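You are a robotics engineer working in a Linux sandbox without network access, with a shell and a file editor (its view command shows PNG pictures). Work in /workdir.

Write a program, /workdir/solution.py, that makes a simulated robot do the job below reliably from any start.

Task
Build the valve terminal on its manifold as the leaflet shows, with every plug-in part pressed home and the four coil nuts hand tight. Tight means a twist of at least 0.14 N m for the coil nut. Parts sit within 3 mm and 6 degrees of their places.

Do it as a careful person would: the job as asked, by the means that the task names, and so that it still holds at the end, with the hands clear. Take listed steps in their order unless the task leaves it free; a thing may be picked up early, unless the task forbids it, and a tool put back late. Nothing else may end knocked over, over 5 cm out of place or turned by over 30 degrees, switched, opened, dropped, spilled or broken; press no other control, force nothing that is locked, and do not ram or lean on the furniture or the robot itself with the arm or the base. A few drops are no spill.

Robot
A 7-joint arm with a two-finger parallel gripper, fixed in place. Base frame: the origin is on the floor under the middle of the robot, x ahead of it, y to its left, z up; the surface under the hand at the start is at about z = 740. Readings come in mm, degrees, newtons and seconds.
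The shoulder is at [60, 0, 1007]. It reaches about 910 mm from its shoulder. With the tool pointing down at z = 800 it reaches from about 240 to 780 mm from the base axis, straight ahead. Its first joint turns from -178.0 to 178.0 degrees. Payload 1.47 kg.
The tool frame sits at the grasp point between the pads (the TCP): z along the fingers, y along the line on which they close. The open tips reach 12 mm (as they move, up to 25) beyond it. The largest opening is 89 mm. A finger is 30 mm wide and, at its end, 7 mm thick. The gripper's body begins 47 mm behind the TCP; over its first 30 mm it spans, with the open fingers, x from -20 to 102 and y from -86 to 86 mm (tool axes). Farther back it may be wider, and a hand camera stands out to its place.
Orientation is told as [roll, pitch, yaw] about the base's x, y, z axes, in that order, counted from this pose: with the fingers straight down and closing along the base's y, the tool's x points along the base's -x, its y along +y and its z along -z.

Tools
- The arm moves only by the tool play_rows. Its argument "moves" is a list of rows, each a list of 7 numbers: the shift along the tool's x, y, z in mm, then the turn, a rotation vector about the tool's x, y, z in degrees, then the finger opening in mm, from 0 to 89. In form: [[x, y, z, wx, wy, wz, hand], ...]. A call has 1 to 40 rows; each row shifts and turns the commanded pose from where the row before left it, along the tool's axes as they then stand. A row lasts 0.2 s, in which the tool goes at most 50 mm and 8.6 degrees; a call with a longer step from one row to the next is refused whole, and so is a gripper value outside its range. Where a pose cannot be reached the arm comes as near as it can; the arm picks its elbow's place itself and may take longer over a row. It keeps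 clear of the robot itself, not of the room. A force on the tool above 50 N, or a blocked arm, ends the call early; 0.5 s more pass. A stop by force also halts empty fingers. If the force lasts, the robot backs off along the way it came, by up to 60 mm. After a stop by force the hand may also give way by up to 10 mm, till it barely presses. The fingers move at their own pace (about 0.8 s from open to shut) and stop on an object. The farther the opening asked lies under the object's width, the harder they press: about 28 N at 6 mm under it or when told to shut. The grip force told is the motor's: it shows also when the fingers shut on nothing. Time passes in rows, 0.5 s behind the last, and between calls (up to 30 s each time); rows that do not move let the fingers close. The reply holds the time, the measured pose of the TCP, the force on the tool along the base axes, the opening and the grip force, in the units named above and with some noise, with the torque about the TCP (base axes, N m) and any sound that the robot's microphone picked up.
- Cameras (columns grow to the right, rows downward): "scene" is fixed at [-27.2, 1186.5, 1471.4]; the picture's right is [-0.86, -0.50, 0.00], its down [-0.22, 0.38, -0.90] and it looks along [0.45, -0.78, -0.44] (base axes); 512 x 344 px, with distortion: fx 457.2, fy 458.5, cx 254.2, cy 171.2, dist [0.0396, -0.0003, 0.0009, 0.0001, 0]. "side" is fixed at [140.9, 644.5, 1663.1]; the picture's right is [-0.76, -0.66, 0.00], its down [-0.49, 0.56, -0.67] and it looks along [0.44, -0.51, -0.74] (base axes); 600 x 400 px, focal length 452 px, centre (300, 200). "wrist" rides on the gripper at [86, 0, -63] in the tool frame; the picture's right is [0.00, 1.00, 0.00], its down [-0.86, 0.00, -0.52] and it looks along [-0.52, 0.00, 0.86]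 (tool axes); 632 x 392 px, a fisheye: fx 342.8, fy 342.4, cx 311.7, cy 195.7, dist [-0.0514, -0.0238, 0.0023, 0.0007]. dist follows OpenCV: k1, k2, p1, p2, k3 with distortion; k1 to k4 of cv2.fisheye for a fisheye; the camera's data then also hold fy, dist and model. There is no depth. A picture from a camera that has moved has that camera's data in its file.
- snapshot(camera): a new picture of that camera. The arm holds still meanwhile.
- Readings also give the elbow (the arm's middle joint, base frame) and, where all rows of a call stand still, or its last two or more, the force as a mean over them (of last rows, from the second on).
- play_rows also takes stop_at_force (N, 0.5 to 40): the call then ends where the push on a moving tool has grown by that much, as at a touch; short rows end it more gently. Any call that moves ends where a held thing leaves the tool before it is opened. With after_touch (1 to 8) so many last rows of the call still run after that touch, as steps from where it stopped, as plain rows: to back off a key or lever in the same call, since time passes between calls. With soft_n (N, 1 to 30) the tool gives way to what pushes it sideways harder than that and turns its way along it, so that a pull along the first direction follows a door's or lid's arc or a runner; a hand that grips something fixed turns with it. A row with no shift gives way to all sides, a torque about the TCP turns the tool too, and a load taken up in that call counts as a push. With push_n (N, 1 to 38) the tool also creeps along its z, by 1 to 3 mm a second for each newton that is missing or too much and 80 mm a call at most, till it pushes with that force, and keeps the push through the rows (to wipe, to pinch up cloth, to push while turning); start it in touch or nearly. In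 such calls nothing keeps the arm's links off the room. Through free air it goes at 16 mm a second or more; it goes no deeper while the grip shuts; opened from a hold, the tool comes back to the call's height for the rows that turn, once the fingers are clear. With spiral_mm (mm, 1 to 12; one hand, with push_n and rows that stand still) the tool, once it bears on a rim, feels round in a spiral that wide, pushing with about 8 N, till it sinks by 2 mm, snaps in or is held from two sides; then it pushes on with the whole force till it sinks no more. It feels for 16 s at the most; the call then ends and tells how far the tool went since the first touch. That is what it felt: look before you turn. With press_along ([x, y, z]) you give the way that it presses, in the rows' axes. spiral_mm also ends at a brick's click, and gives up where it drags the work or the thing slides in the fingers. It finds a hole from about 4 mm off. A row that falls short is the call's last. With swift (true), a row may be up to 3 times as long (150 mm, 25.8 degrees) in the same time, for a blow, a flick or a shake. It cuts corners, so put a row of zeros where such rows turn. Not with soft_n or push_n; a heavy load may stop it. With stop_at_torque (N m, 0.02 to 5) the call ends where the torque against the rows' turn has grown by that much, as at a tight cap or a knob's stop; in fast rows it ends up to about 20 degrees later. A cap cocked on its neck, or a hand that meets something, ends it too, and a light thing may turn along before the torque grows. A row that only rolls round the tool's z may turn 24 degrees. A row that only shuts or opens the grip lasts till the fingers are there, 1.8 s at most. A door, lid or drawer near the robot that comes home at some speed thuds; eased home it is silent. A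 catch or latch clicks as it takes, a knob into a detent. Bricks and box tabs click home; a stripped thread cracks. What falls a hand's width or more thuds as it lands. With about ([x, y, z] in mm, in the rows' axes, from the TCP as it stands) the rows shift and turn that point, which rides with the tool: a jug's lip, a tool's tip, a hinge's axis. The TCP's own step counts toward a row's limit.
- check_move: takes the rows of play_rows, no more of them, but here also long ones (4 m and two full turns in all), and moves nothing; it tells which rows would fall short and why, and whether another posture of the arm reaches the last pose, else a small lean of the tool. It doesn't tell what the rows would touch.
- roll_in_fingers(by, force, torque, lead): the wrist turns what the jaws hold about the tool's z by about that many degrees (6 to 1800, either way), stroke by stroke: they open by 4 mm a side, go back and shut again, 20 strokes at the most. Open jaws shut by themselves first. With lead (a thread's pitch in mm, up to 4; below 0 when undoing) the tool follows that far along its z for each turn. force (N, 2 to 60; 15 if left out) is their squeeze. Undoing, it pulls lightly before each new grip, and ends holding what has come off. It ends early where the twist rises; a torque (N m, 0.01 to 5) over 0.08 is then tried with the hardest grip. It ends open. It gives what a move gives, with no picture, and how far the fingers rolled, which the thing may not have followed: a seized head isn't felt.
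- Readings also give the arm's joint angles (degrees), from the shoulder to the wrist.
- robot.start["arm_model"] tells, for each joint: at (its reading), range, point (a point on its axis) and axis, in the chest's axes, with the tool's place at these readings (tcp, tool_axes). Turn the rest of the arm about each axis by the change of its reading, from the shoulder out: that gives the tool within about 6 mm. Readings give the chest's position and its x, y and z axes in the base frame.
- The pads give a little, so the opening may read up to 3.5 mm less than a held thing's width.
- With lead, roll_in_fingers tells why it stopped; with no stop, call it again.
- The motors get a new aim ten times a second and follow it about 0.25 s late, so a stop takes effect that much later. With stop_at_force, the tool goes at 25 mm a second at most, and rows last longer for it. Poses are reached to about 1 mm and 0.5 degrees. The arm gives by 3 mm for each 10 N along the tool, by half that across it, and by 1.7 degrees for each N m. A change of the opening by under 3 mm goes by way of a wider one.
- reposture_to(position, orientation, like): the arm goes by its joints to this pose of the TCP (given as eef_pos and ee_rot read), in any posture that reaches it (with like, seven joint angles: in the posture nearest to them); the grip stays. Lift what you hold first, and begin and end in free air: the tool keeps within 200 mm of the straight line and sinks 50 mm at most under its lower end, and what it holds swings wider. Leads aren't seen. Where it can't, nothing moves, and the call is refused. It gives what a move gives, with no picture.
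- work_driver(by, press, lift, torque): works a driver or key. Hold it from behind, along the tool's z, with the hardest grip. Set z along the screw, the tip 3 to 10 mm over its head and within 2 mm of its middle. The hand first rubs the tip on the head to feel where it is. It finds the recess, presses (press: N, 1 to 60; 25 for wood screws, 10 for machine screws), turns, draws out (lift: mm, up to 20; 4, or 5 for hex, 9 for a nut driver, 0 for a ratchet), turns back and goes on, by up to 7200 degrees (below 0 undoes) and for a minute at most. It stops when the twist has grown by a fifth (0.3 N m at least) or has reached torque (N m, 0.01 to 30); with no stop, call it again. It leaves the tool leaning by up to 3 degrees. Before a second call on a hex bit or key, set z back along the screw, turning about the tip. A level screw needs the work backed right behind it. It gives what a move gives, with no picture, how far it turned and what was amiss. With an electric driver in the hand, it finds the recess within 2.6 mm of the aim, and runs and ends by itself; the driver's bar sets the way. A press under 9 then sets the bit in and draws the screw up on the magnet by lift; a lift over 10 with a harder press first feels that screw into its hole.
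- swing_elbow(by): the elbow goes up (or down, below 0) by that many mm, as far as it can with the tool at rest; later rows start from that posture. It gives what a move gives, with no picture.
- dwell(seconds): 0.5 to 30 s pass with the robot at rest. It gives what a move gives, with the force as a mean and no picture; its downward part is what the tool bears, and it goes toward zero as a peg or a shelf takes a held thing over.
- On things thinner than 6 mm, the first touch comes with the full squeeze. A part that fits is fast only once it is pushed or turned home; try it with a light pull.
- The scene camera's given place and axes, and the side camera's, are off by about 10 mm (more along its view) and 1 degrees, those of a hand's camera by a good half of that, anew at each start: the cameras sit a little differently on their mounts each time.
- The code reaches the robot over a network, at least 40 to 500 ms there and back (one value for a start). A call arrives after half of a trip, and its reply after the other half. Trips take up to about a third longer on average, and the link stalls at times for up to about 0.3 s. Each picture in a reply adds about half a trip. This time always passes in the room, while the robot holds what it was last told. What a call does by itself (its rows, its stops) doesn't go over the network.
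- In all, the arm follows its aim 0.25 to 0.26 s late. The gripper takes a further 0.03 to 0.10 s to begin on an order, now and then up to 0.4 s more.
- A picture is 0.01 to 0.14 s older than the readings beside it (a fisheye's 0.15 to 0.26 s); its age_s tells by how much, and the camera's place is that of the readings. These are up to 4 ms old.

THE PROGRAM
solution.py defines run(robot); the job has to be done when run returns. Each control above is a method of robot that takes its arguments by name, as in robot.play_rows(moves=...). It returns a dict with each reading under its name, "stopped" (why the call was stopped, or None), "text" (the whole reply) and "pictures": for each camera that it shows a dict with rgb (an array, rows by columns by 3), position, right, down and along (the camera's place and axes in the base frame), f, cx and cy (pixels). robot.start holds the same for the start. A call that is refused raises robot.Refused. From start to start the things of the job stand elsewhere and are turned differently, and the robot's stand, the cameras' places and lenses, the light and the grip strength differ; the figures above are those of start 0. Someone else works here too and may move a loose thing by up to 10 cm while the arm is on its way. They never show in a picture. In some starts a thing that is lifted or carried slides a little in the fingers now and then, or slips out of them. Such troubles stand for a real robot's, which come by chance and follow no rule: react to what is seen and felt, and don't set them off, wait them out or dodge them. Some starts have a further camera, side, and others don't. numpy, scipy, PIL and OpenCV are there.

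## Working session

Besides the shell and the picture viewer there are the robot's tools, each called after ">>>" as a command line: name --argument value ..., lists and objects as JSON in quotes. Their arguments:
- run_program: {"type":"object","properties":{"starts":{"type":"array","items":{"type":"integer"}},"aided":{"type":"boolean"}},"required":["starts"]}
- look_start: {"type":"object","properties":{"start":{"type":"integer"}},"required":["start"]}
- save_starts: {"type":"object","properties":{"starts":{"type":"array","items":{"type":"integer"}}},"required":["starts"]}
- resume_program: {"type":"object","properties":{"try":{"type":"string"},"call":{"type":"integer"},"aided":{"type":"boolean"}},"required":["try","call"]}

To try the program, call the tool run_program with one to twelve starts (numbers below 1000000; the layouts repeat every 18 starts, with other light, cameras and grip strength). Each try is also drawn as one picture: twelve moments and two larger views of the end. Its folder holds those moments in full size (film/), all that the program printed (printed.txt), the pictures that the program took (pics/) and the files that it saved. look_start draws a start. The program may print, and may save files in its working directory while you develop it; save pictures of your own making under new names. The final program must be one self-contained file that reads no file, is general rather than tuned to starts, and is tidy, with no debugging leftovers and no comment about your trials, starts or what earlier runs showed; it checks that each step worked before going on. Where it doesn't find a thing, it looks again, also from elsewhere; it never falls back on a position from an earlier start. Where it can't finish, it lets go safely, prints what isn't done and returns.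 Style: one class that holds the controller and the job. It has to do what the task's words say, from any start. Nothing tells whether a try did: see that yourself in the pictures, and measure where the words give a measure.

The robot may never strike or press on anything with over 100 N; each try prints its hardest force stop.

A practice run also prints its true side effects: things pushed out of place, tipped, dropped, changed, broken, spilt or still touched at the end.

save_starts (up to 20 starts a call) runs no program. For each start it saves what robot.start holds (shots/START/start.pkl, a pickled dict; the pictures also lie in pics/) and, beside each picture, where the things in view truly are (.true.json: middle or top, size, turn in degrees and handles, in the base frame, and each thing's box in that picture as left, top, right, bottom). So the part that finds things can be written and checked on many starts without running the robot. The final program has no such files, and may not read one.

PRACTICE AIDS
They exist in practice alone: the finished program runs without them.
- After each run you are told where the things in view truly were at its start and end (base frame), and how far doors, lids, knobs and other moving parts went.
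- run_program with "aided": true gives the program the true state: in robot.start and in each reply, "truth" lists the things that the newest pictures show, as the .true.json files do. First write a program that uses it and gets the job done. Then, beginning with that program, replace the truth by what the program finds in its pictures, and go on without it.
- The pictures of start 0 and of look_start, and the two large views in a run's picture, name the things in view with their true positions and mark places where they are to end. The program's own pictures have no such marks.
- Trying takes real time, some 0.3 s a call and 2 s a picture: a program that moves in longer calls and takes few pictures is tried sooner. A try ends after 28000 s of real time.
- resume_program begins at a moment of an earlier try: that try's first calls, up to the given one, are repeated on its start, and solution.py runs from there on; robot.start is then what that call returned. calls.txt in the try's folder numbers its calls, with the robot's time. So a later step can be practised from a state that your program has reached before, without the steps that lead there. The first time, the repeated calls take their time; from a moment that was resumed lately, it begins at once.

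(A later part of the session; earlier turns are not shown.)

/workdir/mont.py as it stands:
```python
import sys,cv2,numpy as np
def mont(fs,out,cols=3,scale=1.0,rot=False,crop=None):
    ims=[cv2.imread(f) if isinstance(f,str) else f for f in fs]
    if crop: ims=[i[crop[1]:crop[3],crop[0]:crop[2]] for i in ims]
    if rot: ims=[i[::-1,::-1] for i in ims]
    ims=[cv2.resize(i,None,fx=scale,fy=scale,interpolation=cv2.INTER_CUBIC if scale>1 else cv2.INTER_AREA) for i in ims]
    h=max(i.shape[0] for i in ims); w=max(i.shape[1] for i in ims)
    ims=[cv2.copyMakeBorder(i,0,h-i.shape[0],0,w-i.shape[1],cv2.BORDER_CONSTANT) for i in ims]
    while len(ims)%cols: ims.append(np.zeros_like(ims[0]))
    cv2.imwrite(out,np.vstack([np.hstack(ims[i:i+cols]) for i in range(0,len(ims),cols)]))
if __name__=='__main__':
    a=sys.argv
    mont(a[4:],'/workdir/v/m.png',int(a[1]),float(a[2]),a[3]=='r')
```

```bash
cd /workdir && grep -v '^go' runs/009_start0/log.txt | cut -c1-230; python3 mont.py 3 0.7 n runs/009_start0/{plate,valve,coil}_{above,seated,after}.png
```

```text
 fine 2 [0.1 0.3 0.3] [-0.1 -0.3  0.2]
close  t 16.4 p [478.6, 26.5, 771.1] r [0.1, -0.3, -0.2] F [-0.09, 0.11, 0.03] T [-0.01, 0.0, 0.0] w 22.1 28.0  
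 fine 5 [-79.4  -3.5 103.5] [  -0.05    0.12 -135.2 ]
step  t 29.1 p [504.5, 30.2, 918.4] r [0.1, 0.0, -44.8] F [-0.11, -0.09, -0.22] T [-0.02, 0.0, -0.03] w 22.1 28.0  
step  t 30.4 p [504.6, 30.2, 918.4] r [0.1, 0.0, -44.8] F [-0.04, 0.02, -0.07] T [0.04, 0.02, 0.0] w 22.1 27.3  
step  t 31.7 p [504.7, 30.2, 917.2] r [0.1, 0.0, -44.8] F [0.06, 0.09, -0.41] T [0.0, 0.01, -0.01] w 22.1 27.0  
step  t 33.0 p [504.4, 30.4, 916.4] r [0.1, 0.0, -44.8] F [0.03, 0.12, -0.57] T [-0.01, 0.01, -0.02] w 22.1 27.7  
step  t 34.3 p [504.5, 30.2, 914.8] r [0.1, 0.0, -44.8] F [-0.05, 0.29, -0.57] T [-0.02, 0.04, 0.01] w 22.1 27.9  
step  t 35.6 p [504.6, 30.4, 914.0] r [0.1, 0.0, -44.8] F [-0.14, 0.1, 0.1] T [-0.07, -0.04, -0.01] w 22.1 27.5  
step  t 36.9 p [504.6, 30.4, 912.7] r [0.1, 0.0, -44.8] F [-0.18, 0.24, -0.31] T [-0.01, 0.0, -0.01] w 22.1 27.4  
step  t 38.2 p [504.7, 30.2, 911.9] r [0.1, 0.0, -44.8] F [0.05, -0.11, -0.39] T [0.02, -0.04, -0.04] w 22.1 27.4  
step  t 39.5 p [505.0, 30.4, 910.2] r [-0.3, 0.1, -44.8] F [-0.21, 0.25, -0.49] T [-0.01, 0.01, 0.02] w 22.1 27.3  
step  t 40.8 p [504.9, 30.3, 910.2] r [-0.3, 0.1, -44.8] F [-0.01, 0.11, -0.33] T [0.04, -0.02, 0.0] w 22.1 27.8  
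step  t 42.1 p [504.9, 30.6, 909.1] r [-0.3, 0.1, -44.8] F [-0.01, -0.23, -0.53] T [-0.02, 0.02, -0.05] w 22.1 27.6  
step  t 43.5 p [505.0, 30.3, 907.5] r [-0.3, 0.1, -44.8] F [-0.2, 0.03, 0.04] T [0.03, -0.02, -0.02] w 22.1 27.7  
step  t 45.5 p [505.0, 30.2, 907.3] r [-0.3, 0.1, -44.8] F [-0.02, 0.11, -0.39] T [-0.01, 0.0, -0.05] w 22.1 27.6  
step  t 46.8 p [504.9, 30.4, 905.4] r [-0.3, 0.1, -44.8] F [0.09, -0.16, -0.67] T [0.0, 0.0, -0.02] w 22.1 27.6  
step  t 48.2 p [504.8, 30.4, 904.2] r [-0.3, 0.1, -44.8] F [0.15, 0.24, -0.4] T [-0.01, 0.05, 0.0] w 22.1 28.0  
step  t 50.2 p [503.5, 30.5, 904.1] r [-0.3, 0.1, -44.8] F [0.14, -0.04, -0.42] T [-0.02, -0.08, 0.01] w 22.1 27.4  
step  t 51.6 p [504.3, 30.4, 902.7] r [-0.3, 0.1, -44.8] F [0.01, 0.18, -0.69] T [0.0, -0.01, 0.01] w 22.1 27.6  
step  t 52.9 p [504.2, 30.2, 901.7] r [-0.3, 0.1, -44.8] F [0.03, -0.24, -0.52] T [0.05, -0.01, -0.01] w 22.1 28.2  
step  t 54.2 p [504.2, 30.4, 900.7] r [-0.3, 0.1, -44.8] F [0.41, -0.28, -0.4] T [-0.03, 0.04, -0.05] w 22.1 27.5  
step  t 55.5 p [504.4, 30.4, 899.4] r [-0.3, 0.1, -44.8] F [0.36, 0.27, -0.44] T [0.01, -0.01, -0.02] w 22.1 28.0  
step  t 56.8 p [504.1, 30.3, 898.6] r [-0.3, 0.1, -44.8] F [0.18, 0.04, -0.53] T [0.0, 0.02, -0.01] w 22.1 27.6  
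step  t 58.9 p [504.2, 29.8, 898.3] r [-0.3, 0.1, -44.3] F [-0.09, 0.04, -0.46] T [0.01, -0.02, -0.03] w 22.1 27.4  
{'name': 'blanking plate', 'centre': [504.0, 30.0, 877.0], 'size': [22.0, 64.0, 20.0], 'yaw': 46.0, 'tilt': 1, 'foot_top_z': [867.0, 887.0]}
up  t 60.5 p [504.4, 30.4, 899.9] r [-0.3, 0.1, -44.3] F [-0.45, 0.23, -0.43] T [-0.03, 0.04, 0.0] w 22.1 27.5  
up  t 62.5 p [504.4, 30.4, 901.2] r [-0.4, 0.1, -44.3] F [0.19, 0.11, -0.4] T [0.0, -0.03, 0.01] w 22.1 27.4  
up  t 63.8 p [504.3, 30.2, 903.7] r [-0.3, 0.1, -44.3] F [0.0, -0.02, -0.5] T [0.0, -0.01, -0.01] w 22.1 27.9  
up  t 65.2 p [504.2, 30.3, 906.1] r [-0.3, 0.1, -44.3] F [-0.15, 0.22, -0.24] T [-0.01, 0.01, -0.01] w 22.1 28.3  
up  t 66.5 p [504.3, 30.3, 907.8] r [-0.3, 0.1, -44.3] F [0.31, 0.01, -0.64] T [-0.02, -0.04, -0.01] w 22.1 27.8  
up  t 67.8 p [504.2, 30.4, 909.7] r [-0.3, 0.1, -44.3] F [-0.02, 0.02, -0.66] T [0.01, -0.04, 0.02] w 22.1 27.7  
up  t 69.1 p [504.4, 30.3, 911.6] r [-0.3, 0.1, -44.3] F [-0.22, -0.1, 0.08] T [0.0, 0.0, 0.02] w 22.1 27.5  
up  t 70.4 p [504.2, 30.3, 913.6] r [-0.3, 0.1, -44.3] F [-0.16, 0.2, -0.13] T [-0.04, 0.0, 0.02] w 22.1 27.9  
up  t 71.7 p [504.5, 30.5, 915.6] r [-0.3, 0.1, -44.3] F [-0.09, -0.18, 0.07] T [-0.04, -0.03, -0.03] w 22.1 27.4  
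up  t 73.0 p [504.4, 30.4, 917.4] r [-0.3, 0.1, -44.3] F [0.23, 0.29, -0.61] T [0.01, 0.0, 0.01] w 22.1 27.8  
  t 74.1 p [504.4, 30.5, 917.4] r [-0.3, 0.1, -44.6] F [-0.22, 0.22, -0.08] T [0.0, -0.02, -0.01] w 31.7 0.0  {'heard': 'thud'}
{'name': 'blanking plate', 'centre': [479.0, 38.0, 751.0], 'size': [22.0, 64.0, 20.0], 'yaw': 98.0, 'tilt': 90, 'foot_top_z': [740.0, 762.0]}
 fine 5 [ 133.8 -278.9  143.3] [ 0.3  0.1 -1.4]
close  t 84.6 p [497.8, 38.1, 914.3] r [-0.3, 0.1, -44.6] F [-0.07, 0.23, 0.04] T [0.0, 0.0, -0.01] w 13.8 0.1  
 fine 5 [-87.3  51.4  98.4] [   0.26   -0.31 -135.4 ]
step  t 94.8 p [496.8, 39.5, 913.1] r [-0.3, 0.1, -44.6] F [-0.19, 0.08, 0.04] T [0.0, 0.0, -0.04] w 0.0 22.2  
step  t 96.2 p [496.9, 39.4, 912.2] r [-0.3, 0.1, -44.6] F [-0.27, 0.06, -0.2] T [-0.01, -0.03, -0.01] w 0.0 22.5  
step  t 97.5 p [496.8, 39.4, 911.1] r [-0.3, 0.1, -44.6] F [-0.17, 0.22, -0.01] T [0.0, -0.03, 0.04] w 0.0 22.6  
step  t 98.8 p [496.8, 39.5, 910.1] r [-0.3, 0.1, -44.6] F [0.01, -0.25, -0.03] T [0.01, 0.0, 0.0] w 0.0 22.8  
step  t 100.1 p [496.9, 39.3, 909.3] r [-0.3, 0.2, -44.6] F [-0.18, 0.24, -0.3] T [0.0, 0.05, 0.0] w 0.0 23.2  
step  t 102.2 p [496.8, 39.2, 908.5] r [-0.3, 0.1, -44.1] F [0.14, 0.14, 0.03] T [0.01, 0.01, 0.02] w 0.0 22.9  
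step  t 103.5 p [496.8, 39.3, 907.1] r [-0.3, 0.1, -44.1] F [0.11, 0.3, 0.16] T [0.02, -0.01, 0.02] w 0.0 22.6  
step  t 105.5 p [497.4, 38.5, 908.9] r [-0.4, 0.1, -44.1] F [0.15, 0.16, -0.11] T [0.01, 0.01, 0.02] w 0.0 22.4  
step  t 107.0 p [496.9, 39.0, 906.6] r [-0.4, 0.2, -44.1] F [-0.09, -0.26, -0.18] T [0.02, 0.02, 0.04] w 0.0 22.5  
step  t 108.3 p [497.2, 39.1, 905.2] r [-0.8, 0.3, -44.1] F [-0.06, -0.03, -0.11] T [0.02, 0.01, 0.03] w 0.0 23.0  
step  t 110.4 p [495.7, 40.0, 902.6] r [-0.8, 0.3, -44.1] F [-0.11, 0.04, 0.08] T [-0.01, 0.01, -0.02] w 0.0 22.8  
step  t 111.7 p [496.2, 39.7, 901.5] r [-0.9, 0.4, -44.1] F [-0.46, -0.05, 0.1] T [0.0, 0.01, 0.0] w 0.0 22.9  
step  t 113.0 p [496.0, 39.8, 900.6] r [-0.8, 0.3, -44.1] F [-0.05, -0.05, 0.09] T [0.01, 0.01, 0.0] w 0.0 22.3  
step  t 114.3 p [495.8, 40.2, 898.8] r [-0.8, 0.3, -44.1] F [0.14, -0.3, -0.11] T [-0.03, -0.05, 0.02] w 0.0 22.8  
step  t 116.3 p [495.9, 39.8, 898.9] r [-0.8, 0.7, -43.8] F [-0.1, 0.04, -0.03] T [0.01, -0.01, 0.04] w 0.0 22.7  
step  t 117.6 p [495.9, 40.0, 897.9] r [-0.8, 0.7, -43.8] F [-0.29, 0.09, -0.16] T [-0.02, 0.04, 0.0] w 0.0 23.3  
step  t 118.9 p [495.1, 40.9, 896.1] r [-0.8, 0.7, -43.8] F [0.24, -0.01, -0.2] T [-0.03, -0.02, -0.02] w 0.0 22.2  
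step  t 120.4 p [495.2, 40.6, 894.7] r [-0.8, 0.7, -43.8] F [-0.12, 0.07, 0.22] T [-0.01, 0.0, 0.03] w 0.0 22.5  
step  t 122.5 p [495.0, 41.4, 893.6] r [-0.7, 0.7, -43.8] F [-0.01, 0.05, 0.2] T [0.0, 0.01, 0.02] w 0.0 22.6  
step  t 123.8 p [494.0, 41.0, 892.1] r [-0.8, 0.7, -43.8] F [0.02, 0.2, 0.06] T [-0.01, -0.01, 0.0] w 0.0 22.9  
step  t 125.1 p [494.1, 41.1, 891.1] r [-0.8, 0.7, -43.8] F [0.1, 0.1, -0.07] T [-0.04, 0.0, -0.01] w 0.0 23.1  
step  t 127.2 p [495.1, 40.8, 890.5] r [-1.3, 0.9, -43.4] F [-0.16, 0.15, 0.08] T [-0.03, 0.01, -0.02] w 0.0 22.2  
{'name': 'air valve', 'centre': [700.0, 132.0, 768.0], 'size': [22.0, 64.0, 56.0], 'yaw': 35.0, 'tilt': 0, 'foot_top_z': [740.0, 795.0]}
up  t 129.5 p [494.8, 40.9, 892.0] r [-1.2, 0.8, -43.8] F [0.08, 0.15, 0.01] T [0.01, 0.01, 0.02] w 0.0 22.7  
up  t 130.8 p [494.7, 40.9, 894.0] r [-1.2, 0.8, -43.8] F [0.28, -0.04, 0.08] T [-0.02, -0.02, -0.03] w 0.0 23.2  
up  t 132.1 p [494.8, 41.1, 896.6] r [-1.0, 0.8, -43.7] F [0.07, 0.11, -0.16] T [0.02, 0.02, 0.01] w 0.0 22.5  
up  t 133.4 p [494.8, 40.8, 898.2] r [-1.0, 0.8, -43.8] F [0.34, -0.06, -0.02] T [0.04, 0.01, -0.04] w 0.0 23.1  
up  t 134.8 p [494.7, 40.6, 900.1] r [-1.0, 0.8, -43.8] F [-0.17, 0.06, 0.2] T [-0.03, -0.02, 0.0] w 0.0 22.4  
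up  t 136.1 p [494.6, 40.8, 902.4] r [-1.0, 0.8, -43.8] F [0.07, -0.07, 0.12] T [0.01, 0.03, 0.0] w 0.0 22.9  
up  t 137.3 p [494.8, 40.8, 904.3] r [-1.0, 0.8, -43.8] F [0.09, 0.16, 0.03] T [0.02, 0.0, -0.01] w 0.0 22.9  
up  t 138.7 p [494.6, 40.7, 906.4] r [-1.0, 0.8, -43.8] F [0.05, -0.19, 0.04] T [0.0, 0.01, -0.02] w 0.0 22.6  
up  t 140.1 p [495.7, 41.2, 908.3] r [-1.0, 0.8, -43.8] F [0.2, 0.0, -0.1] T [0.01, -0.01, -0.04] w 0.0 23.2  
up  t 141.4 p [495.6, 41.2, 910.3] r [-1.0, 0.8, -43.8] F [-0.22, -0.25, 0.14] T [0.02, 0.01, -0.02] w 0.0 22.6  
  t 142.7 p [495.5, 41.1, 910.3] r [-1.0, 0.8, -43.8] F [-0.16, -0.02, 0.04] T [-0.02, 0.05, -0.01] w 32.2 0.1  
{'name': 'air valve', 'centre': [700.0, 132.0, 768.0], 'size': [22.0, 64.0, 56.0], 'yaw': 35.0, 'tilt': 0, 'foot_top_z': [740.0, 795.0]}
 fine 5 [-0.26  0.09  0.5 ] [ 0.  -0.4  0. ]
close  t 160.6 p [687.8, -28.7, 771.4] r [0.0, -0.4, 117.1] F [0.15, 0.1, -0.01] T [0.01, 0.01, 0.02] w 24.0 27.2  
 fine 4 [0.  0.3 0.2] [-0.  -0.1 -0.2]
step  t 171.6 p [598.7, -11.6, 859.2] r [0.0, -0.1, -179.8] F [0.09, -0.04, -0.67] T [-0.02, 0.03, -0.02] w 24.0 26.7  
step  t 172.9 p [598.9, -11.7, 856.1] r [0.0, -0.1, -179.8] F [0.02, -0.01, -0.76] T [-0.01, -0.01, 0.01] w 24.0 27.3  
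step  t 174.2 p [598.8, -11.7, 853.3] r [0.0, -0.1, -179.8] F [-0.09, -0.15, -0.76] T [0.01, 0.0, 0.03] w 24.0 27.8  
step  t 175.5 p [598.8, -12.1, 850.1] r [0.0, -0.1, -179.8] F [-0.01, -0.34, -0.92] T [0.0, -0.01, 0.01] w 24.0 27.1  
step  t 176.8 p [598.8, -12.0, 847.1] r [0.0, -0.1, -179.8] F [-0.32, 0.19, -0.49] T [0.0, 0.01, -0.01] w 24.0 27.4  
step  t 178.1 p [598.8, -11.8, 844.1] r [0.0, -0.1, -179.8] F [0.2, 0.08, -0.5] T [0.01, 0.05, 0.02] w 24.0 27.9  
step  t 179.4 p [598.6, -11.9, 840.9] r [0.0, -0.1, -179.8] F [-0.19, 0.05, -0.72] T [0.0, -0.03, -0.04] w 24.0 27.3  
step  t 180.8 p [598.9, -11.8, 838.2] r [0.0, -0.1, -179.8] F [0.37, -0.23, -0.64] T [-0.01, -0.01, 0.01] w 24.0 27.5  
step  t 182.1 p [598.9, -11.8, 835.2] r [0.0, -0.1, -179.8] F [-0.1, 0.05, -0.6] T [0.0, -0.02, 0.01] w 24.0 27.3  
step  t 183.4 p [599.1, -12.0, 832.2] r [0.0, -0.1, -179.8] F [0.06, -0.18, -0.66] T [-0.02, 0.01, 0.01] w 24.0 27.6  
step  t 184.7 p [599.1, -12.0, 829.4] r [0.0, -0.1, -179.8] F [0.23, -0.35, -0.96] T [0.02, -0.01, 0.0] w 24.0 27.3  
step  t 186.0 p [599.2, -11.9, 826.2] r [0.0, -0.1, -179.8] F [-0.07, -0.6, -0.82] T [0.03, 0.0, -0.02] w 24.0 27.7  
step  t 187.3 p [598.9, -12.3, 823.4] r [0.0, -0.1, -179.8] F [0.22, -0.05, -0.56] T [0.0, 0.03, 0.01] w 24.0 26.9  
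step  t 188.6 p [598.7, -12.3, 820.1] r [0.0, -0.1, -179.8] F [0.19, -0.11, -0.65] T [0.0, 0.01, 0.0] w 24.0 27.8  
step  t 189.9 p [598.9, -12.1, 817.3] r [0.0, -0.1, -179.8] F [0.02, -0.1, -0.59] T [0.02, -0.01, 0.01] w 24.0 28.0  
step  t 191.2 p [598.9, -12.7, 814.0] r [0.0, -0.1, -179.8] F [-0.28, 0.16, -0.58] T [0.0, 0.02, 0.03] w 24.0 27.2  
step  t 192.5 p [599.0, -12.4, 811.4] r [0.0, -0.1, -179.8] F [0.2, 0.37, -0.55] T [0.01, 0.02, 0.0] w 24.0 27.2  
step  t 193.8 p [599.2, -12.3, 808.5] r [0.0, -0.1, -179.8] F [-0.22, -0.23, -0.79] T [0.03, 0.02, 0.0] w 24.0 27.3  
step  t 195.1 p [599.2, -12.3, 805.5] r [0.0, -0.1, -179.8] F [0.03, 0.01, -0.2] T [-0.01, 0.0, 0.02] w 24.0 27.9  
step  t 196.4 p [599.3, -12.4, 805.4] r [0.0, -0.1, -179.8] F [-1.25, 0.52, 4.81] T [0.05, 0.15, -0.03] w 24.0 27.9  
step  t 197.7 p [599.4, -12.4, 805.4] r [0.0, -0.2, -179.9] F [-2.8, 0.74, 9.71] T [0.03, 0.19, 0.0] w 24.0 27.2  
step  t 199.1 p [599.4, -12.5, 805.4] r [0.0, 0.0, -179.8] F [-2.2, 1.93, 14.61] T [0.08, 0.26, -0.02] w 24.0 27.3  
{'name': 'solenoid coil', 'centre': [604.0, -12.0, 787.0], 'size': [24.0, 37.0, 26.0], 'yaw': -90.0, 'tilt': 0, 'foot_top_z': [774.0, 800.0]}
up  t 200.6 p [599.4, -12.4, 805.5] r [0.1, 0.1, -179.8] F [0.01, -0.2, 10.84] T [0.04, 0.18, 0.0] w 24.0 27.2  
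up  t 201.9 p [599.5, -12.4, 805.4] r [0.1, 0.0, -179.8] F [-0.87, -0.86, 8.0] T [-0.01, 0.13, 0.0] w 24.0 27.5  
up  t 203.2 p [599.3, -12.5, 805.5] r [0.0, 0.0, -179.8] F [0.56, 0.97, 5.19] T [0.01, 0.07, 0.0] w 24.0 27.0  
up  t 204.5 p [599.4, -12.5, 805.4] r [0.0, -0.1, -179.8] F [-0.03, -0.1, 2.47] T [-0.03, 0.06, 0.0] w 24.0 27.3  
up  t 205.8 p [599.1, -12.3, 806.4] r [0.0, -0.1, -179.8] F [-0.09, 0.05, -0.68] T [0.01, 0.0, -0.07] w 24.0 27.4  
up  t 207.1 p [599.2, -12.5, 808.3] r [0.0, -0.1, -179.8] F [0.06, 0.22, -0.66] T [-0.01, -0.02, 0.05] w 24.0 27.3  
up  t 208.4 p [598.9, -12.4, 809.9] r [0.0, 0.0, -179.8] F [-0.14, 0.31, -0.46] T [0.04, -0.03, -0.01] w 24.0 28.0  
up  t 209.8 p [599.1, -12.3, 811.9] r [0.0, -0.1, -179.8] F [0.0, 0.34, -0.4] T [-0.04, -0.04, 0.0] w 24.0 27.8  
up  t 211.1 p [599.2, -12.4, 813.7] r [0.0, -0.1, -179.8] F [0.23, -0.23, -0.39] T [0.0, 0.03, -0.02] w 24.0 27.4  
up  t 212.4 p [598.9, -12.3, 816.3] r [0.0, -0.1, -179.8] F [0.2, -0.01, -0.47] T [-0.01, -0.01, 0.0] w 24.0 27.7  
  t 213.5 p [599.0, -12.3, 816.4] r [0.0, -0.1, -179.8] F [0.17, 0.23, -0.49] T [-0.01, -0.02, -0.02] w 33.5 0.0  
{'name': 'solenoid coil', 'centre': [603.0, -12.0, 787.0], 'size': [24.0, 37.0, 26.0], 'yaw': -90.0, 'tilt': 0, 'foot_top_z': [774.0, 800.0]}
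```

View /workdir/v/m.png

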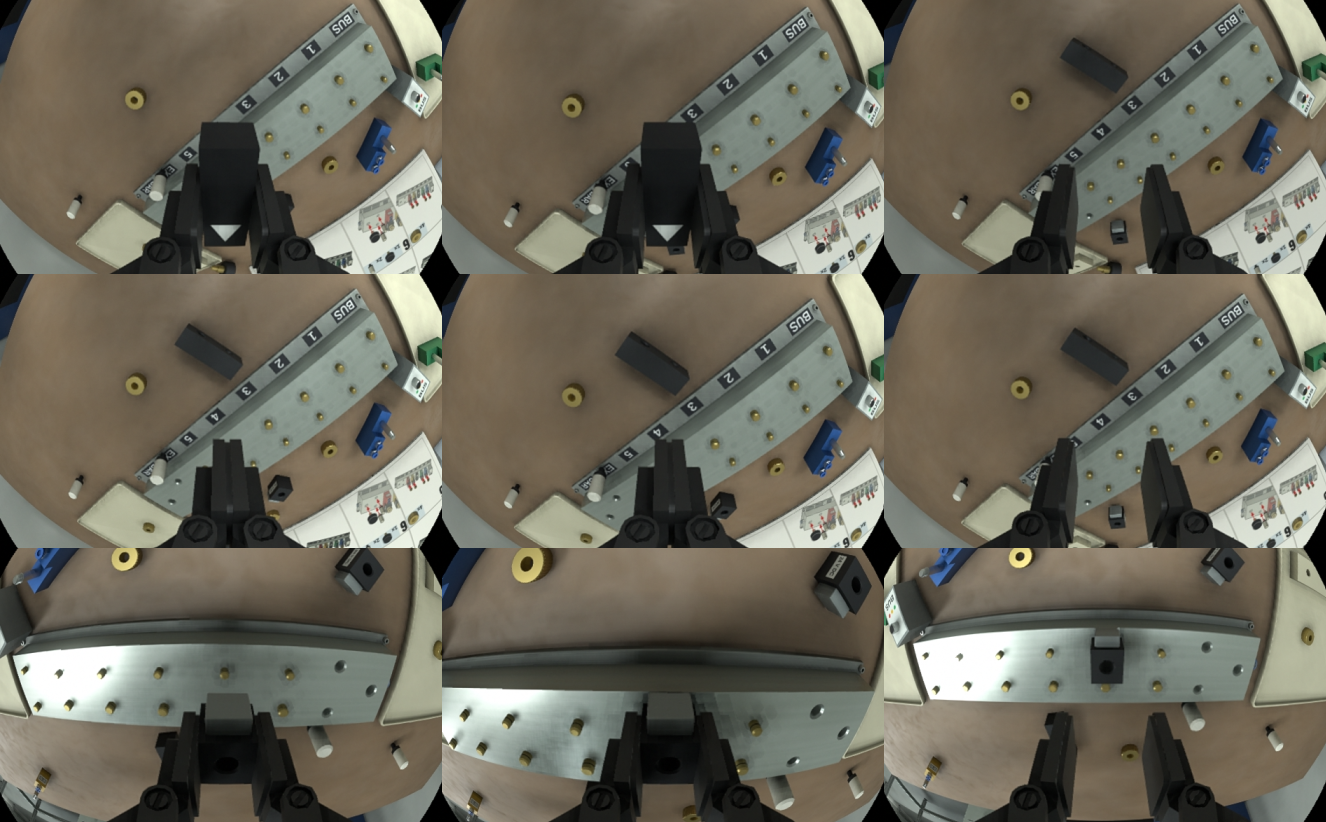

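```bash
cd /workdir
cat > ex.py <<'EOF'
import numpy as np, cv2, pickle, time
from scipy.spatial.transform import Rotation as Rot
np.set_printoptions(suppress=True,precision=2,linewidth=200)
DOWN=np.diag([-1.,1,-1]); UP=np.array([0,0,1.])
def rot(v): return Rot.from_rotvec(v,degrees=True).as_matrix()
def rotvec(R): return Rot.from_matrix(R).as_rotvec(degrees=True)
def down(yaw): return rot([0,0,yaw])@DOWN
def L(*a): print(*a,file=open('log.txt','a'))
STD=('pictures','truth','text','elbow','chest position','chest axes','joint angles','time_s','wrist','scene','side',"joints allow a turn about the tool's z of",'stopped','eef_pos','ee_rot','force','mean force','ft_torque','width','finger_force','arm_model')
def short(o): return ' '.join(str(x).replace(', ',' ') for x in [o['eef_pos'],o['ee_rot'],'F',np.round(o.get('mean force',o['force']),1).tolist(),'T',o['ft_torque'],'w',o['width'],o['finger_force'],o['stopped'] or '',{k:v for k,v in o.items() if k not in STD} or ''])
def tru(o,name,near):
    c=[t for t in o.get('truth',[]) if name in t['name']]
    t=min(c,key=lambda t:np.linalg.norm(np.array(t['centre'][:2])-near[:2])) if c else None
    return t and (t['name'],t['centre'],t['yaw'],t['tilt'],t['foot_top_z'])
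def polar(p,R,near):
    az=np.degrees(np.arctan2(p[1],p[0]-60)); Q=rot([0,0,-az])@R@DOWN; ax=np.cross(UP,Q[:,2]); s=np.linalg.norm(ax)
    t=ax*np.degrees(np.arctan2(s,Q[2,2]))/(s+1e-12); Z=rot(-t)@Q; y=np.degrees(np.arctan2(Z[1,0],Z[0,0]))
    return np.array([az,np.hypot(p[0]-60,p[1]),p[2],t[0],t[1],near+(y-near+180)%360-180])
def unpolar(c): return rot([0,0,c[0]])@[c[1],0,c[2]]+[60,0,0],rot([0,0,c[0]])@rot([c[3],c[4],0])@down(c[5])
class X:
    def __init__(s,robot):
        s.r=robot; s.wind=180-robot.start['joint angles'][6]; s.take(robot.start,True); s.h=89 if robot.start['finger_force']<5 else 0
    def take(s,o,reset=False):
        s.o=o; s.p=np.array(o['eef_pos'],float); s.R=Rot.from_euler('xyz',o['ee_rot'],degrees=True).as_matrix()@DOWN
        if reset or o['stopped'] or np.linalg.norm(s.p-s.ap)>3: s.ap,s.aR=s.p,s.R
        s.wind=polar(s.p,s.R,180-o['joint angles'][6])[5]; return o
    def follow(s,poses,still=0,**k):
        rows=[]; p,R=s.ap,s.aR; aims=[]
        for q,Q in poses:
            rv=rotvec(R.T@Q); n=max(1,int(np.ceil(max(np.linalg.norm(q-p)/48,np.linalg.norm(rv)/8.4))))
            for i in range(n):
                rows.append([float(x) for x in (*((R@rot(rv*i/n)).T@(q-p)/n),*(rv/n),s.h)]); aims.append((p+(q-p)*(i+1)/n,R@rot(rv*(i+1)/n)))
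            p,R=q,Q
        rows+=[[0,0,0,0,0,0,s.h]]*still; aims+=[(p,R)]*still
        for i in range(0,len(rows),40):
            s.ap,s.aR=aims[i:i+40][-1]; o=s.take(s.r.play_rows(moves=rows[i:i+40],**k))
            if o['stopped']: L('STOP',short(o)); break
        return o
    def travel(s,p,R,z=910):
        p=np.array(p,float); a=polar(s.ap,s.aR,s.wind); b=polar(p,R,180); a[2]=max(a[2],z); b[2]=max(b[2],z); d=b-a
        n=int(np.ceil(max(np.linalg.norm([d[0]*a[1]/57,d[1],d[2]])/45,(abs(d[0]+d[5])+np.hypot(d[3],d[4]))/8,1)))
        o=s.follow([unpolar(a+d*i/n) for i in range(n+1)]+[(p,R)],1)
        if np.linalg.norm(s.p-p)>4: raise RuntimeError('short '+short(o))
    def fine(s,p,R,tol=0.3,n=5):
        p=np.array(p,float)
        for i in range(n):
            e=p-s.p; rv=rotvec(R@s.R.T)
            if np.linalg.norm(e[:2])<tol and abs(e[2])<1 and np.linalg.norm(rv)<0.45: break
            s.follow([(s.ap+e,rot(rv)@s.aR)],1)
        L(' fine',i,s.p-p,rotvec(s.R@R.T))
    def play(s,rows,tag='',**k):
        o=s.take(s.r.play_rows(moves=[[float(x) for x in r]+[s.h] for r in rows],**k),True); L(tag,k or '',short(o)); return o
    def grip(s,h,tag='grip'): s.h=h; return s.play([[0]*6]*2,tag)
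    def snap(s,name):
        o=s.r.snapshot(camera='wrist'); pic=o['pictures']['wrist']; sk=('pictures','scene','side','wrist')
        pickle.dump(dict(pic=pic,o={k:v for k,v in s.o.items() if k not in sk},snap={k:v for k,v in o.items() if k not in sk}),open(name+'.pkl','wb')); cv2.imwrite(name+'.png',pic['rgb'][...,::-1]); return o
    def pick(s,c,yaw,tipz,w):
        R=down(yaw); s.h=w+20; s.travel([c[0],c[1],tipz+25+40],R); s.fine([c[0],c[1],tipz+25],R); s.grip(0)
    def steps(s,dz,n,lim,tag):
        for i in range(n):
            o=s.take(s.r.play_rows(moves=[[0,0,dz,0,0,0,s.h]]+[[0,0,0,0,0,0,s.h]]*2),True)
            L(tag,o['eef_pos'],np.round(o['mean force'],1),o['ft_torque'],o.get('heard',''))
            if o['mean force'][2]*np.sign(dz)>lim: break
EOF
cat > solution.py <<'EOF'
import sys,os; sys.path.insert(0,'/workdir')
from ex import *
M=np.array([583.9,34.0])
def run(robot):
    t0=time.time(); d=X(robot); R=down(180)
    def put(name,xy,z0,tip,w,h0=9):
        z=z0+tip+25
        d.travel([xy[0],xy[1],z+h0+20],R); d.fine([xy[0],xy[1],z+h0],R)
        d.snap(name+'_above')
        if name=='coil': d.play([[0,0,2,0,0,0]]*14,'on',stop_at_force=4)
        d.steps(2,14,28,'step')
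        o=d.snap(name+'_seated'); L(tru(o,name,xy))
        d.steps(-4,8,3,'up')
        d.grip(w+10); d.follow([(d.p+[0,0,80],R)]); o=d.snap(name+'_after'); L(tru(o,name,xy))
    d.pick([478,27],0,746,22); put('plate',M,774,6,22)
    d.pick([364,317],314,746,22); put('valve',M+[0,-46],774,6,22)
    a=np.radians(-153+90); d.pick(np.array([690,-33])-4.5*np.array([np.cos(a),np.sin(a)]),-153+90+180,746,24); put('coil',M+[15,-46],774+22,6,24,36)
    d.pick([448,-45],180,742.5,22); xy=M+[15,-46]; z=774+55+2.5+25
    d.travel([*xy,z+25],R); d.fine([*xy,z+4],R); d.snap('nut_above'); L(time.time()-t0,d.o['time_s'])
EOF
```

```text
(no output)
```

>>> run_program --starts '[0]' --aided true

```text
start 0: the program ran to its end; ended at 169 s after 117 calls; force stops 0; side effects: vt nut is still touched; picture: runs/010_start0/film.png
truly, at the start (base frame, mm): solenoid coil middle [682.0, -116.0, 753.0], turned 56.0 degrees; solenoid coil middle [690.0, -33.0, 753.0], turned -153.0 degrees; solenoid coil middle [832.0, -390.0, 753.0], turned 35.0 degrees; solenoid coil middle [835.0, -301.0, 753.0], turned -18.0 degrees; air valve middle [700.0, 132.0, 768.0], turned 35.0 degrees; coil nut middle [752.0, -84.0, 746.0], turned 15.0 degrees; air valve middle [670.0, 287.0, 772.0], turned 161.0 degrees; coil nut middle [683.0, 62.0, 746.0], turned 144.0 degrees; air valve middle [364.0, 317.0, 768.0], turned 44.0 degrees; coil nut middle [627.0, -278.0, 750.0], turned -140.0 degrees; air valve middle [689.0, 527.0, 768.0], turned 50.0 degrees; coil nut middle [448.0, -45.0, 746.0], turned 13.0 degrees; blanking plate middle [478.0, 27.0, 750.0], turned 90.0 degrees; bus module middle [658.0, 211.0, 769.0], turned 117.0 degrees; silencer middle [533.0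, -101.0, 770.0], turned -104.0 degrees; silencer middle [469.0, -265.0, 764.0], turned 42.0 degrees
truly, at the end (base frame, mm): solenoid coil middle [682.0, -116.0, 753.0], turned 56.0 degrees; solenoid coil middle [605.0, -12.0, 810.0], turned -93.0 degrees; solenoid coil middle [832.0, -390.0, 753.0], turned 35.0 degrees; solenoid coil middle [835.0, -301.0, 753.0], turned -18.0 degrees; air valve middle [700.0, 132.0, 768.0], turned 35.0 degrees; coil nut middle [752.0, -84.0, 746.0], turned 15.0 degrees; air valve middle [670.0, 287.0, 772.0], turned 161.0 degrees; coil nut middle [683.0, 62.0, 746.0], turned 144.0 degrees; air valve middle [584.0, -12.0, 803.0], turned -90.0 degrees; coil nut middle [627.0, -278.0, 750.0], turned -140.0 degrees; air valve middle [689.0, 527.0, 768.0], turned 50.0 degrees; coil nut middle [598.0, -13.0, 840.0], turned 13.0 degrees; blanking plate middle [584.0, 34.0, 785.0], turned -90.0 degrees; bus module middle [658.0, 211.0, 769.0], turned 117.0 degrees; silencer middle [533.0, -101.0, 770.0], turned -104.0 degrees; silencer middle [469.0, -265.0, 764.0], turned 42.0 degrees
```

```bash
cd /workdir && cat runs/010_start0/log.txt | cut -c1-200; tail -3 runs/010_start0/calls.txt | cut -c1-200; python3 mont.py 3 0.7 n runs/010_start0/{plate,valve,coil}_{above,after}.png runs/010_start0/nut_above.png
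```

```text
 fine 4 [-0.3  0.2  0.2] [ 0.1 -0.2  0. ]
grip  [477.7 27.2 771.1] [0.1 -0.2 0.0] F [-0.0 0.0 0.1] T [-0.05 -0.02 0.03] w 21.7 27.5  
 fine 2 [-0.2  0.2 -0.2] [-0.2 -0.1  0.2]
step [584.3, 33.4, 811.6] [ 0.2 -0.1 -0.3] [-0.03, 0.01, 0.04] 
step [584.2, 34.3, 809.9] [ 0.9 -0.  -0.3] [0.02, -0.05, 0.0] 
step [584.1, 34.1, 807.4] [ 0.9 -0.3 -0.2] [-0.02, -0.02, 0.0] 
step [584.2, 34.4, 805.9] [-0.1  0.1  1.3] [-0.01, 0.0, 0.01] 
step [584.1, 34.2, 805.7] [1.1 0.6 3.6] [0.02, -0.01, 0.01] 
step [584.6, 34.0, 805.0] [-1.4 -0.   6.1] [0.02, 0.11, 0.02] snap
step [584.5, 34.0, 805.0] [-2.4 -0.  10.1] [0.07, 0.19, 0.0] 
step [584.5, 34.1, 805.0] [-4.3 -0.4 14.4] [0.03, 0.25, -0.02] 
step [584.5, 34.1, 805.0] [-6.3 -0.6 18.1] [0.02, 0.27, -0.05] 
step [584.5, 34.1, 804.9] [-8.2 -1.2 22.5] [0.11, 0.32, -0.1] 
step [584.5, 34.1, 804.9] [-10.4  -1.6  26.8] [0.02, 0.35, -0.06] 
step [584.6, 34.2, 804.6] [-12.4  -1.8  30. ] [-0.05, 0.33, -0.07] 
('blanking plate', [584.0, 34.0, 784.0], -90.0, 0, [774.0, 794.0])
up [584.6, 34.1, 804.6] [-8.7 -0.9 22.3] [-0.01, 0.24, -0.02] 
up [584.6, 34.1, 804.6] [-4.7 -0.5 14.1] [0.01, 0.08, -0.05] 
up [584.6, 34.1, 804.6] [-0.4  0.6  6.1] [-0.03, -0.02, -0.02] 
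up [584.5, 34.1, 804.6] [ 3.9  0.7 -2.6] [-0.02, -0.16, -0.02] 
up [584.2, 33.7, 809.6] [ 2.8  1.2 -1.8] [0.02, -0.1, 0.03] pop
up [584.6, 33.9, 813.8] [ 0.2  0.4 -0.4] [0.02, 0.0, -0.01] 
up [584.4, 33.9, 817.6] [ 0.1 -0.2 -0.3] [0.0, 0.01, -0.04] 
up [583.4, 33.5, 821.8] [ 0.  -0.2 -0.6] [0.0, -0.03, -0.02] 
grip  [583.4 33.6 821.7] [0.1 0.1 -179.8] F [-0.0 -0.0 0.1] T [0.01 0.0 -0.04] w 31.9 0.1  
('blanking plate', [584.0, 34.0, 785.0], -90.0, 0, [775.0, 795.0])
 fine 2 [ 0.2 -0.2  0.5] [ 0.36  0.21 -0.  ]
grip  [364.3 316.8 771.5] [0.1 0.4 -46.0] F [-0.2 0.4 0.3] T [0.0 -0.04 0.0] w 21.7 27.4  
 fine 1 [-0.1  0.1  0.2] [-0.1 -0.   0.3]
step [583.8, -12.2, 811.5] [-0.4 -0.1 -0.5] [0.0, 0.02, -0.01] 
step [583.7, -11.8, 810.3] [-0.7 -0.4 -1.2] [0.0, 0.01, 0.01] 
step [583.8, -11.6, 808.7] [-3.3 -0.6  1.9] [0.01, 0.08, -0.01] 
step [583.8, -11.7, 808.6] [-2.7  0.1  3.7] [-0.01, 0.12, -0.03] 
step [583.9, -11.9, 807.7] [-3.8 -0.2  8. ] [0.04, 0.32, 0.02] snap
step [583.9, -11.8, 807.7] [-6.4 -0.1 11.4] [0.01, 0.33, -0.04] 
step [583.8, -11.8, 807.7] [-8.4 -0.8 16.1] [0.08, 0.34, -0.01] 
step [583.8, -11.8, 807.7] [-10.9  -1.   19.8] [0.07, 0.36, -0.02] 
step [583.8, -11.8, 807.6] [-13.   -0.9  24.3] [0.03, 0.32, -0.03] 
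step [584.3, -11.9, 806.5] [-13.3  -1.2  26.3] [0.11, 0.26, -0.03] 
step [584.3, -11.9, 806.4] [-16.5  -1.8  30.5] [0.02, 0.36, -0.04] 
('air valve', [584.0, -12.0, 802.0], -90.0, 0, [774.0, 830.0])
up [584.3, -11.9, 806.4] [-10.2   0.4  21.4] [0.02, 0.29, -0.04] 
up [584.3, -11.9, 806.4] [-5.4  0.1 13.2] [-0.01, 0.18, -0.05] 
up [584.3, -11.9, 806.4] [-1.6  0.6  5.2] [-0.08, 0.09, -0.01] 
up [584.3, -11.9, 806.5] [ 3.   1.5 -3.4] [-0.07, 0.01, -0.02] 
grip  [583.8 -12.5 807.5] [0.0 0.0 -179.8] F [0.7 0.3 -0.8] T [0.01 0.02 0.0] w 31.5 0.1  
('air valve', [584.0, -12.0, 802.0], -90.0, 0, [774.0, 830.0])
 fine 4 [ 0.24  0.19 -0.1 ] [-0.45  0.22 -0.  ]
grip  [688.2 -29.0 771.0] [0.4 0.3 117.0] F [0.0 0.0 0.1] T [0.01 -0.04 -0.03] w 23.7 27.5  
 fine 4 [-0.6  0.4 -0.1] [ 0.3  0.2 -0. ]
on {'stop_at_force': 4} [599.2 -12.1 850.5] [-0.2 0.1 180.0] F [0.9 0.3 -1.0] T [0.01 0.0 0.02] w 23.7 27.6 stopped in row 9: the force on the tool changed by as much as was asked; the commanded pose 
step [599.0, -12.0, 850.3] [ 2.9 -0.3  0.1] [-0.02, -0.09, -0.02] 
step [599.0, -12.2, 847.2] [ 2.7 -0.2 -0.6] [0.0, -0.07, 0.02] 
step [599.2, -11.8, 846.1] [ 3.3 -0.2  0.2] [-0.01, -0.11, -0.01] 
step [599.1, -12.0, 843.2] [2.8 0.  0. ] [-0.01, -0.11, 0.01] 
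step [599.1, -11.7, 842.0] [ 3.7 -0.6  0.7] [0.0, -0.11, 0.04] 
step [599.1, -12.0, 839.5] [ 3.2 -0.   0.5] [-0.03, -0.1, -0.01] 
step [599.2, -11.8, 838.5] [ 3.6 -1.3  1.2] [-0.03, -0.08, 0.02] 
step [599.2, -11.8, 835.1] [ 3.3 -0.   0.6] [0.0, -0.06, -0.02] 
step [599.2, -11.9, 833.1] [ 2.2 -0.5  0.4] [0.01, -0.08, -0.01] 
step [599.2, -11.8, 831.8] [ 3.2 -0.5  0.9] [-0.02, -0.08, 0.02] 
step [599.0, -11.7, 830.5] [ 3.4 -0.6  1. ] [-0.01, -0.06, 0.01] 
step [599.2, -12.0, 827.4] [3.1 0.2 0.5] [0.01, -0.08, 0.02] 
step [599.2, -11.8, 827.0] [ 2.8 -1.1  3.2] [-0.07, 0.0, -0.04] 
step [599.2, -11.8, 827.0] [ 0.5 -1.   6.9] [-0.12, 0.04, 0.0] 
('solenoid coil', [603.0, -12.0, 809.0], -90.0, 0, [796.0, 822.0])
up [599.2, -11.9, 827.0] [ 4.3 -0.5 -0.5] [-0.04, -0.04, 0.01] 
up [597.9, -11.7, 830.5] [ 1.7 -0.5 -1.6] [-0.03, -0.11, -0.02] pop
up [597.7, -11.2, 834.5] [ 0.8  0.1 -1.7] [0.01, -0.04, 0.01] 
up [598.0, -11.5, 838.7] [-0.  -0.4 -0.2] [-0.04, -0.01, -0.02] 
up [598.1, -11.4, 843.0] [ 0.2 -0.2 -0.3] [0.02, 0.01, -0.02] 
up [597.8, -11.2, 846.5] [ 0.1 -0.  -0.2] [0.01, -0.05, 0.02] 
up [597.9, -12.1, 850.2] [ 0.2  0.2 -0.8] [-0.02, 0.0, -0.02] 
up [598.0, -12.0, 854.6] [ 0.1  0.1 -0.4] [0.03, 0.0, 0.01] 
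grip  [598.0 -12.0 854.6] [-0.2 0.0 180.0] F [-0.0 0.2 -0.0] T [0.02 0.0 0.02] w 33.6 0.0  
('solenoid coil', [604.0, -12.0, 810.0], -93.0, 1, [797.0, 823.0])
 fine 4 [ 0.6 -0.1  0. ] [ 0.5 -0.  -0.3]
grip  [448.5 -45.0 767.4] [-0.5 0.0 -179.7] F [0.2 -0.0 0.0] T [-0.02 0.01 0.0] w 20.9 27.9  
 fine 4 [-0.1 -0.7  0.7] [-0.1 -0.1  0.2]
204.6522343158722 169.0
115 167.9 s play_rows
116 169.0 s play_rows
117 169.2 s snapshot
```

View /workdir/v/m.png

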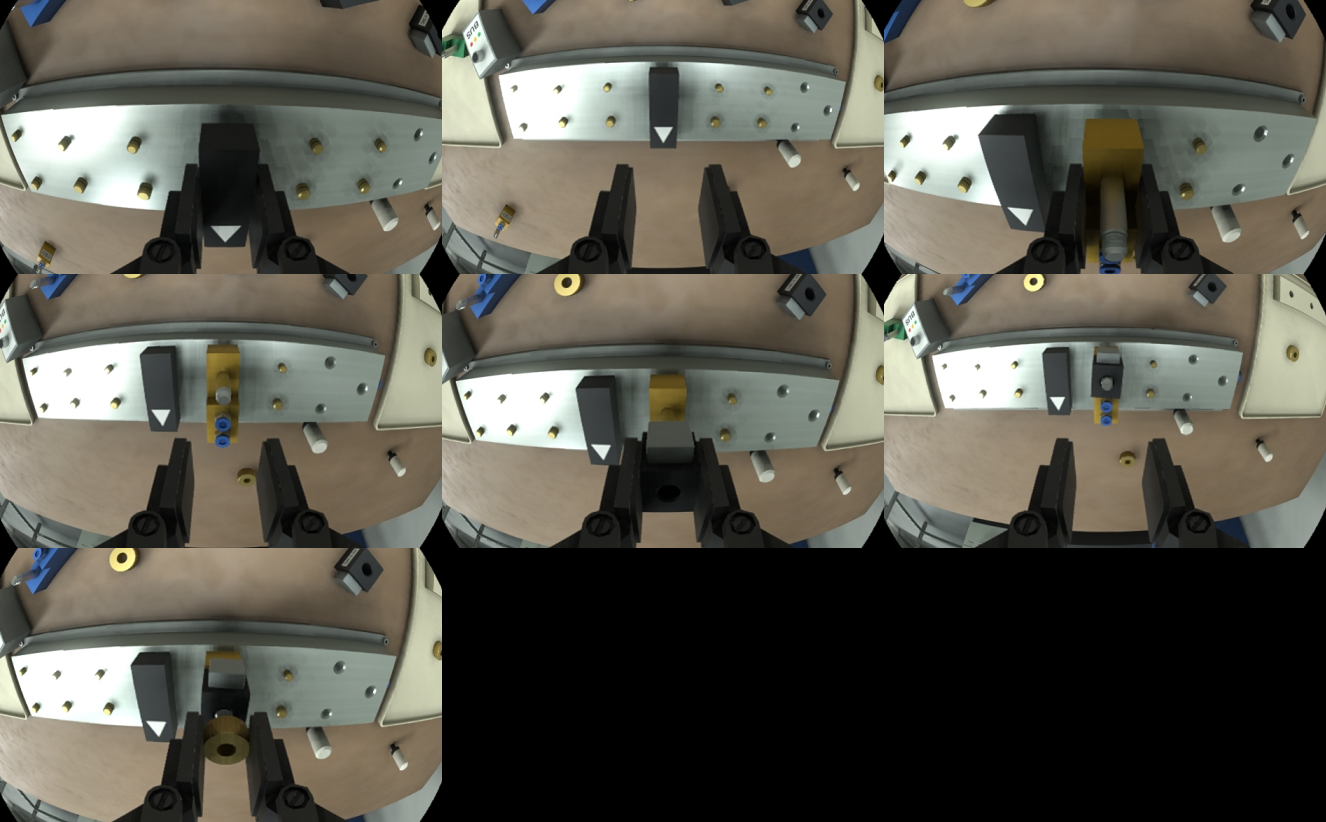

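```bash
cd /workdir && grep -h "^on" runs/010_start0/log.txt | cut -c150-500; cat > solution.py <<'EOF'
import sys,os; sys.path.insert(0,'/workdir')
from ex import *
M=np.array([583.9,34.0])
def run(robot):
    robot.start=robot.dwell(seconds=0.5)
    t0=time.time(); d=X(robot); R=down(180); xy=M+[15,-46]
    d.steps(1.5,8,3,'step')
    o=d.snap('nut_on'); L(tru(o,'nut',xy))
    for i in range(4):
        o=d.take(robot.roll_in_fingers(by=720,lead=1,torque=0.2,force=15),True); L('roll',short(o),o['time_s'],time.time()-t0)
        o=d.snap('nut_%d'%i); L(tru(o,'nut',xy),tru(o,'coil',xy) if 0 else '')
    d.grip(34); d.follow([(d.p+[0,0,60],d.R)]); o=d.snap('nut_after'); L(tru(o,'nut',xy))
EOF
```

```text
hanged by as much as was asked; the commanded pose now lies on the row's line as far along as the tool got {'stopped in row 9': "the force on the tool changed by as much as was asked; the commanded pose now lies on the row's line as far along as the tool got"}
```

>>> resume_program --try "010_start0" --call 117 --aided true

```text
start 0: the program ran to its end; ended at 324 s after 17 calls; force stops 0; side effects: none; picture: runs/011_start0/film.png
truly, at the start (base frame, mm): solenoid coil middle [682.0, -116.0, 753.0], turned 56.0 degrees; solenoid coil middle [690.0, -33.0, 753.0], turned -153.0 degrees; solenoid coil middle [832.0, -390.0, 753.0], turned 35.0 degrees; solenoid coil middle [835.0, -301.0, 753.0], turned -18.0 degrees; air valve middle [700.0, 132.0, 768.0], turned 35.0 degrees; coil nut middle [752.0, -84.0, 746.0], turned 15.0 degrees; air valve middle [670.0, 287.0, 772.0], turned 161.0 degrees; coil nut middle [683.0, 62.0, 746.0], turned 144.0 degrees; air valve middle [364.0, 317.0, 768.0], turned 44.0 degrees; coil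 nut middle [627.0, -278.0, 750.0], turned -140.0 degrees; air valve middle [689.0, 527.0, 768.0], turned 50.0 degrees; coil nut middle [448.0, -45.0, 746.0], turned 13.0 degrees; blanking plate middle [478.0, 27.0, 750.0], turned 90.0 degrees; bus module middle [658.0, 211.0, 769.0], turned 117.0 degrees; silencer middle [533.0, -101.0, 770.0], turned -104.0 degrees; silencer middle [469.0, -265.0, 764.0], turned 42.0 degrees
truly, at the end (base frame, mm): solenoid coil middle [682.0, -116.0, 753.0], turned 56.0 degrees; solenoid coil middle [604.0, -12.0, 809.0], turned -92.0 degrees; solenoid coil middle [832.0, -390.0, 753.0], turned 35.0 degrees; solenoid coil middle [835.0, -301.0, 753.0], turned -18.0 degrees; air valve middle [700.0, 132.0, 768.0], turned 35.0 degrees; coil nut middle [752.0, -84.0, 746.0], turned 15.0 degrees; air valve middle [670.0, 287.0, 772.0], turned 161.0 degrees; coil nut middle [683.0, 62.0, 746.0], turned 144.0 degrees; air valve middle [585.0, -12.0, 803.0], turned -89.0 degrees; coil nut middle [627.0, -278.0, 750.0], turned -140.0 degrees; air valve middle [689.0, 527.0, 768.0], turned 50.0 degrees; coil nut middle [601.0, -12.0, 829.0], turned 171.0 degrees; blanking plate middle [584.0, 34.0, 785.0], turned -90.0 degrees; bus module middle [658.0, 211.0, 769.0], turned 117.0 degrees; silencer middle [533.0, -101.0, 770.0], turned -104.0 degrees; silencer middle [469.0, -265.0, 764.0], turned 42.0 degrees
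```

```bash
cd /workdir && ls runs | tail -1; cat runs/011_start0/log.txt | cut -c1-700;  python3 mont.py 3 0.7 n runs/011_start0/nut_{on,0,1,2,3,after}.png
```

```text
011_start0
step [599.4, -12.5, 859.5] [ 0.4  0.  -0.5] [0.0, 0.01, -0.01] 
step [599.4, -12.4, 858.4] [ 0.1  0.3 -0.3] [0.01, 0.0, -0.03] 
step [599.9, -12.3, 857.5] [-0.5  1.   1.6] [0.09, 0.11, 0.02] 
step [599.6, -12.4, 857.4] [0.3 1.6 3.7] [0.14, 0.05, -0.03] 
('coil nut', [599.0, -12.0, 836.0], 13.0, 0, [830.0, 842.0])
roll [598.6 -13.2 856.0] [-0.1 0.0 95.5] F [1.6 -0.3 0.3] T [0.03 0.0 0.01] w 21.0 27.8 it has come off its thread and is still held {'fingers rolled': 84.0 'strokes': 2} 181.7 14.735069513320923
('coil nut', [599.0, -12.0, 835.0], -71.0, 0, [829.0, 841.0]) 
roll [599.4 -11.8 854.5] [0.7 0.3 96.1] F [-0.3 0.1 -0.0] T [0.02 0.0 -0.01] w 32.1 0.1  {'fingers rolled': 720.0 'strokes': 5} 228.8 59.47416925430298
('coil nut', [599.0, -12.0, 832.0], -70.0, 0, [826.0, 838.0]) 
roll [600.4 -11.5 853.6] [0.5 0.7 94.8] F [0.0 0.1 -0.0] T [0.02 -0.01 0.0] w 32.1 0.0  {'fingers rolled': 720.0 'strokes': 5} 276.2 99.29823732376099
('coil nut', [601.0, -12.0, 830.0], -70.0, 2, [824.0, 837.0]) 
roll [599.7 -10.5 852.8] [0.3 -0.9 -148.3] F [-0.1 -0.0 -0.2] T [-0.01 0.0 -0.03] w 32.9 0.0 the twist at the wrist rose to the torque asked for {'fingers rolled': 474.0 'strokes': 5} 320.6 138.47150468826294
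('coil nut', [601.0, -12.0, 829.0], 171.0, 2, [822.0, 835.0]) 
grip  [599.7 -10.5 852.7] [0.2 -0.9 -148.3] F [-0.2 0.0 -0.2] T [0.0 0.0 0.03] w 33.9 0.1  
('coil nut', [601.0, -12.0, 829.0], 171.0, 2, [822.0, 835.0])
```

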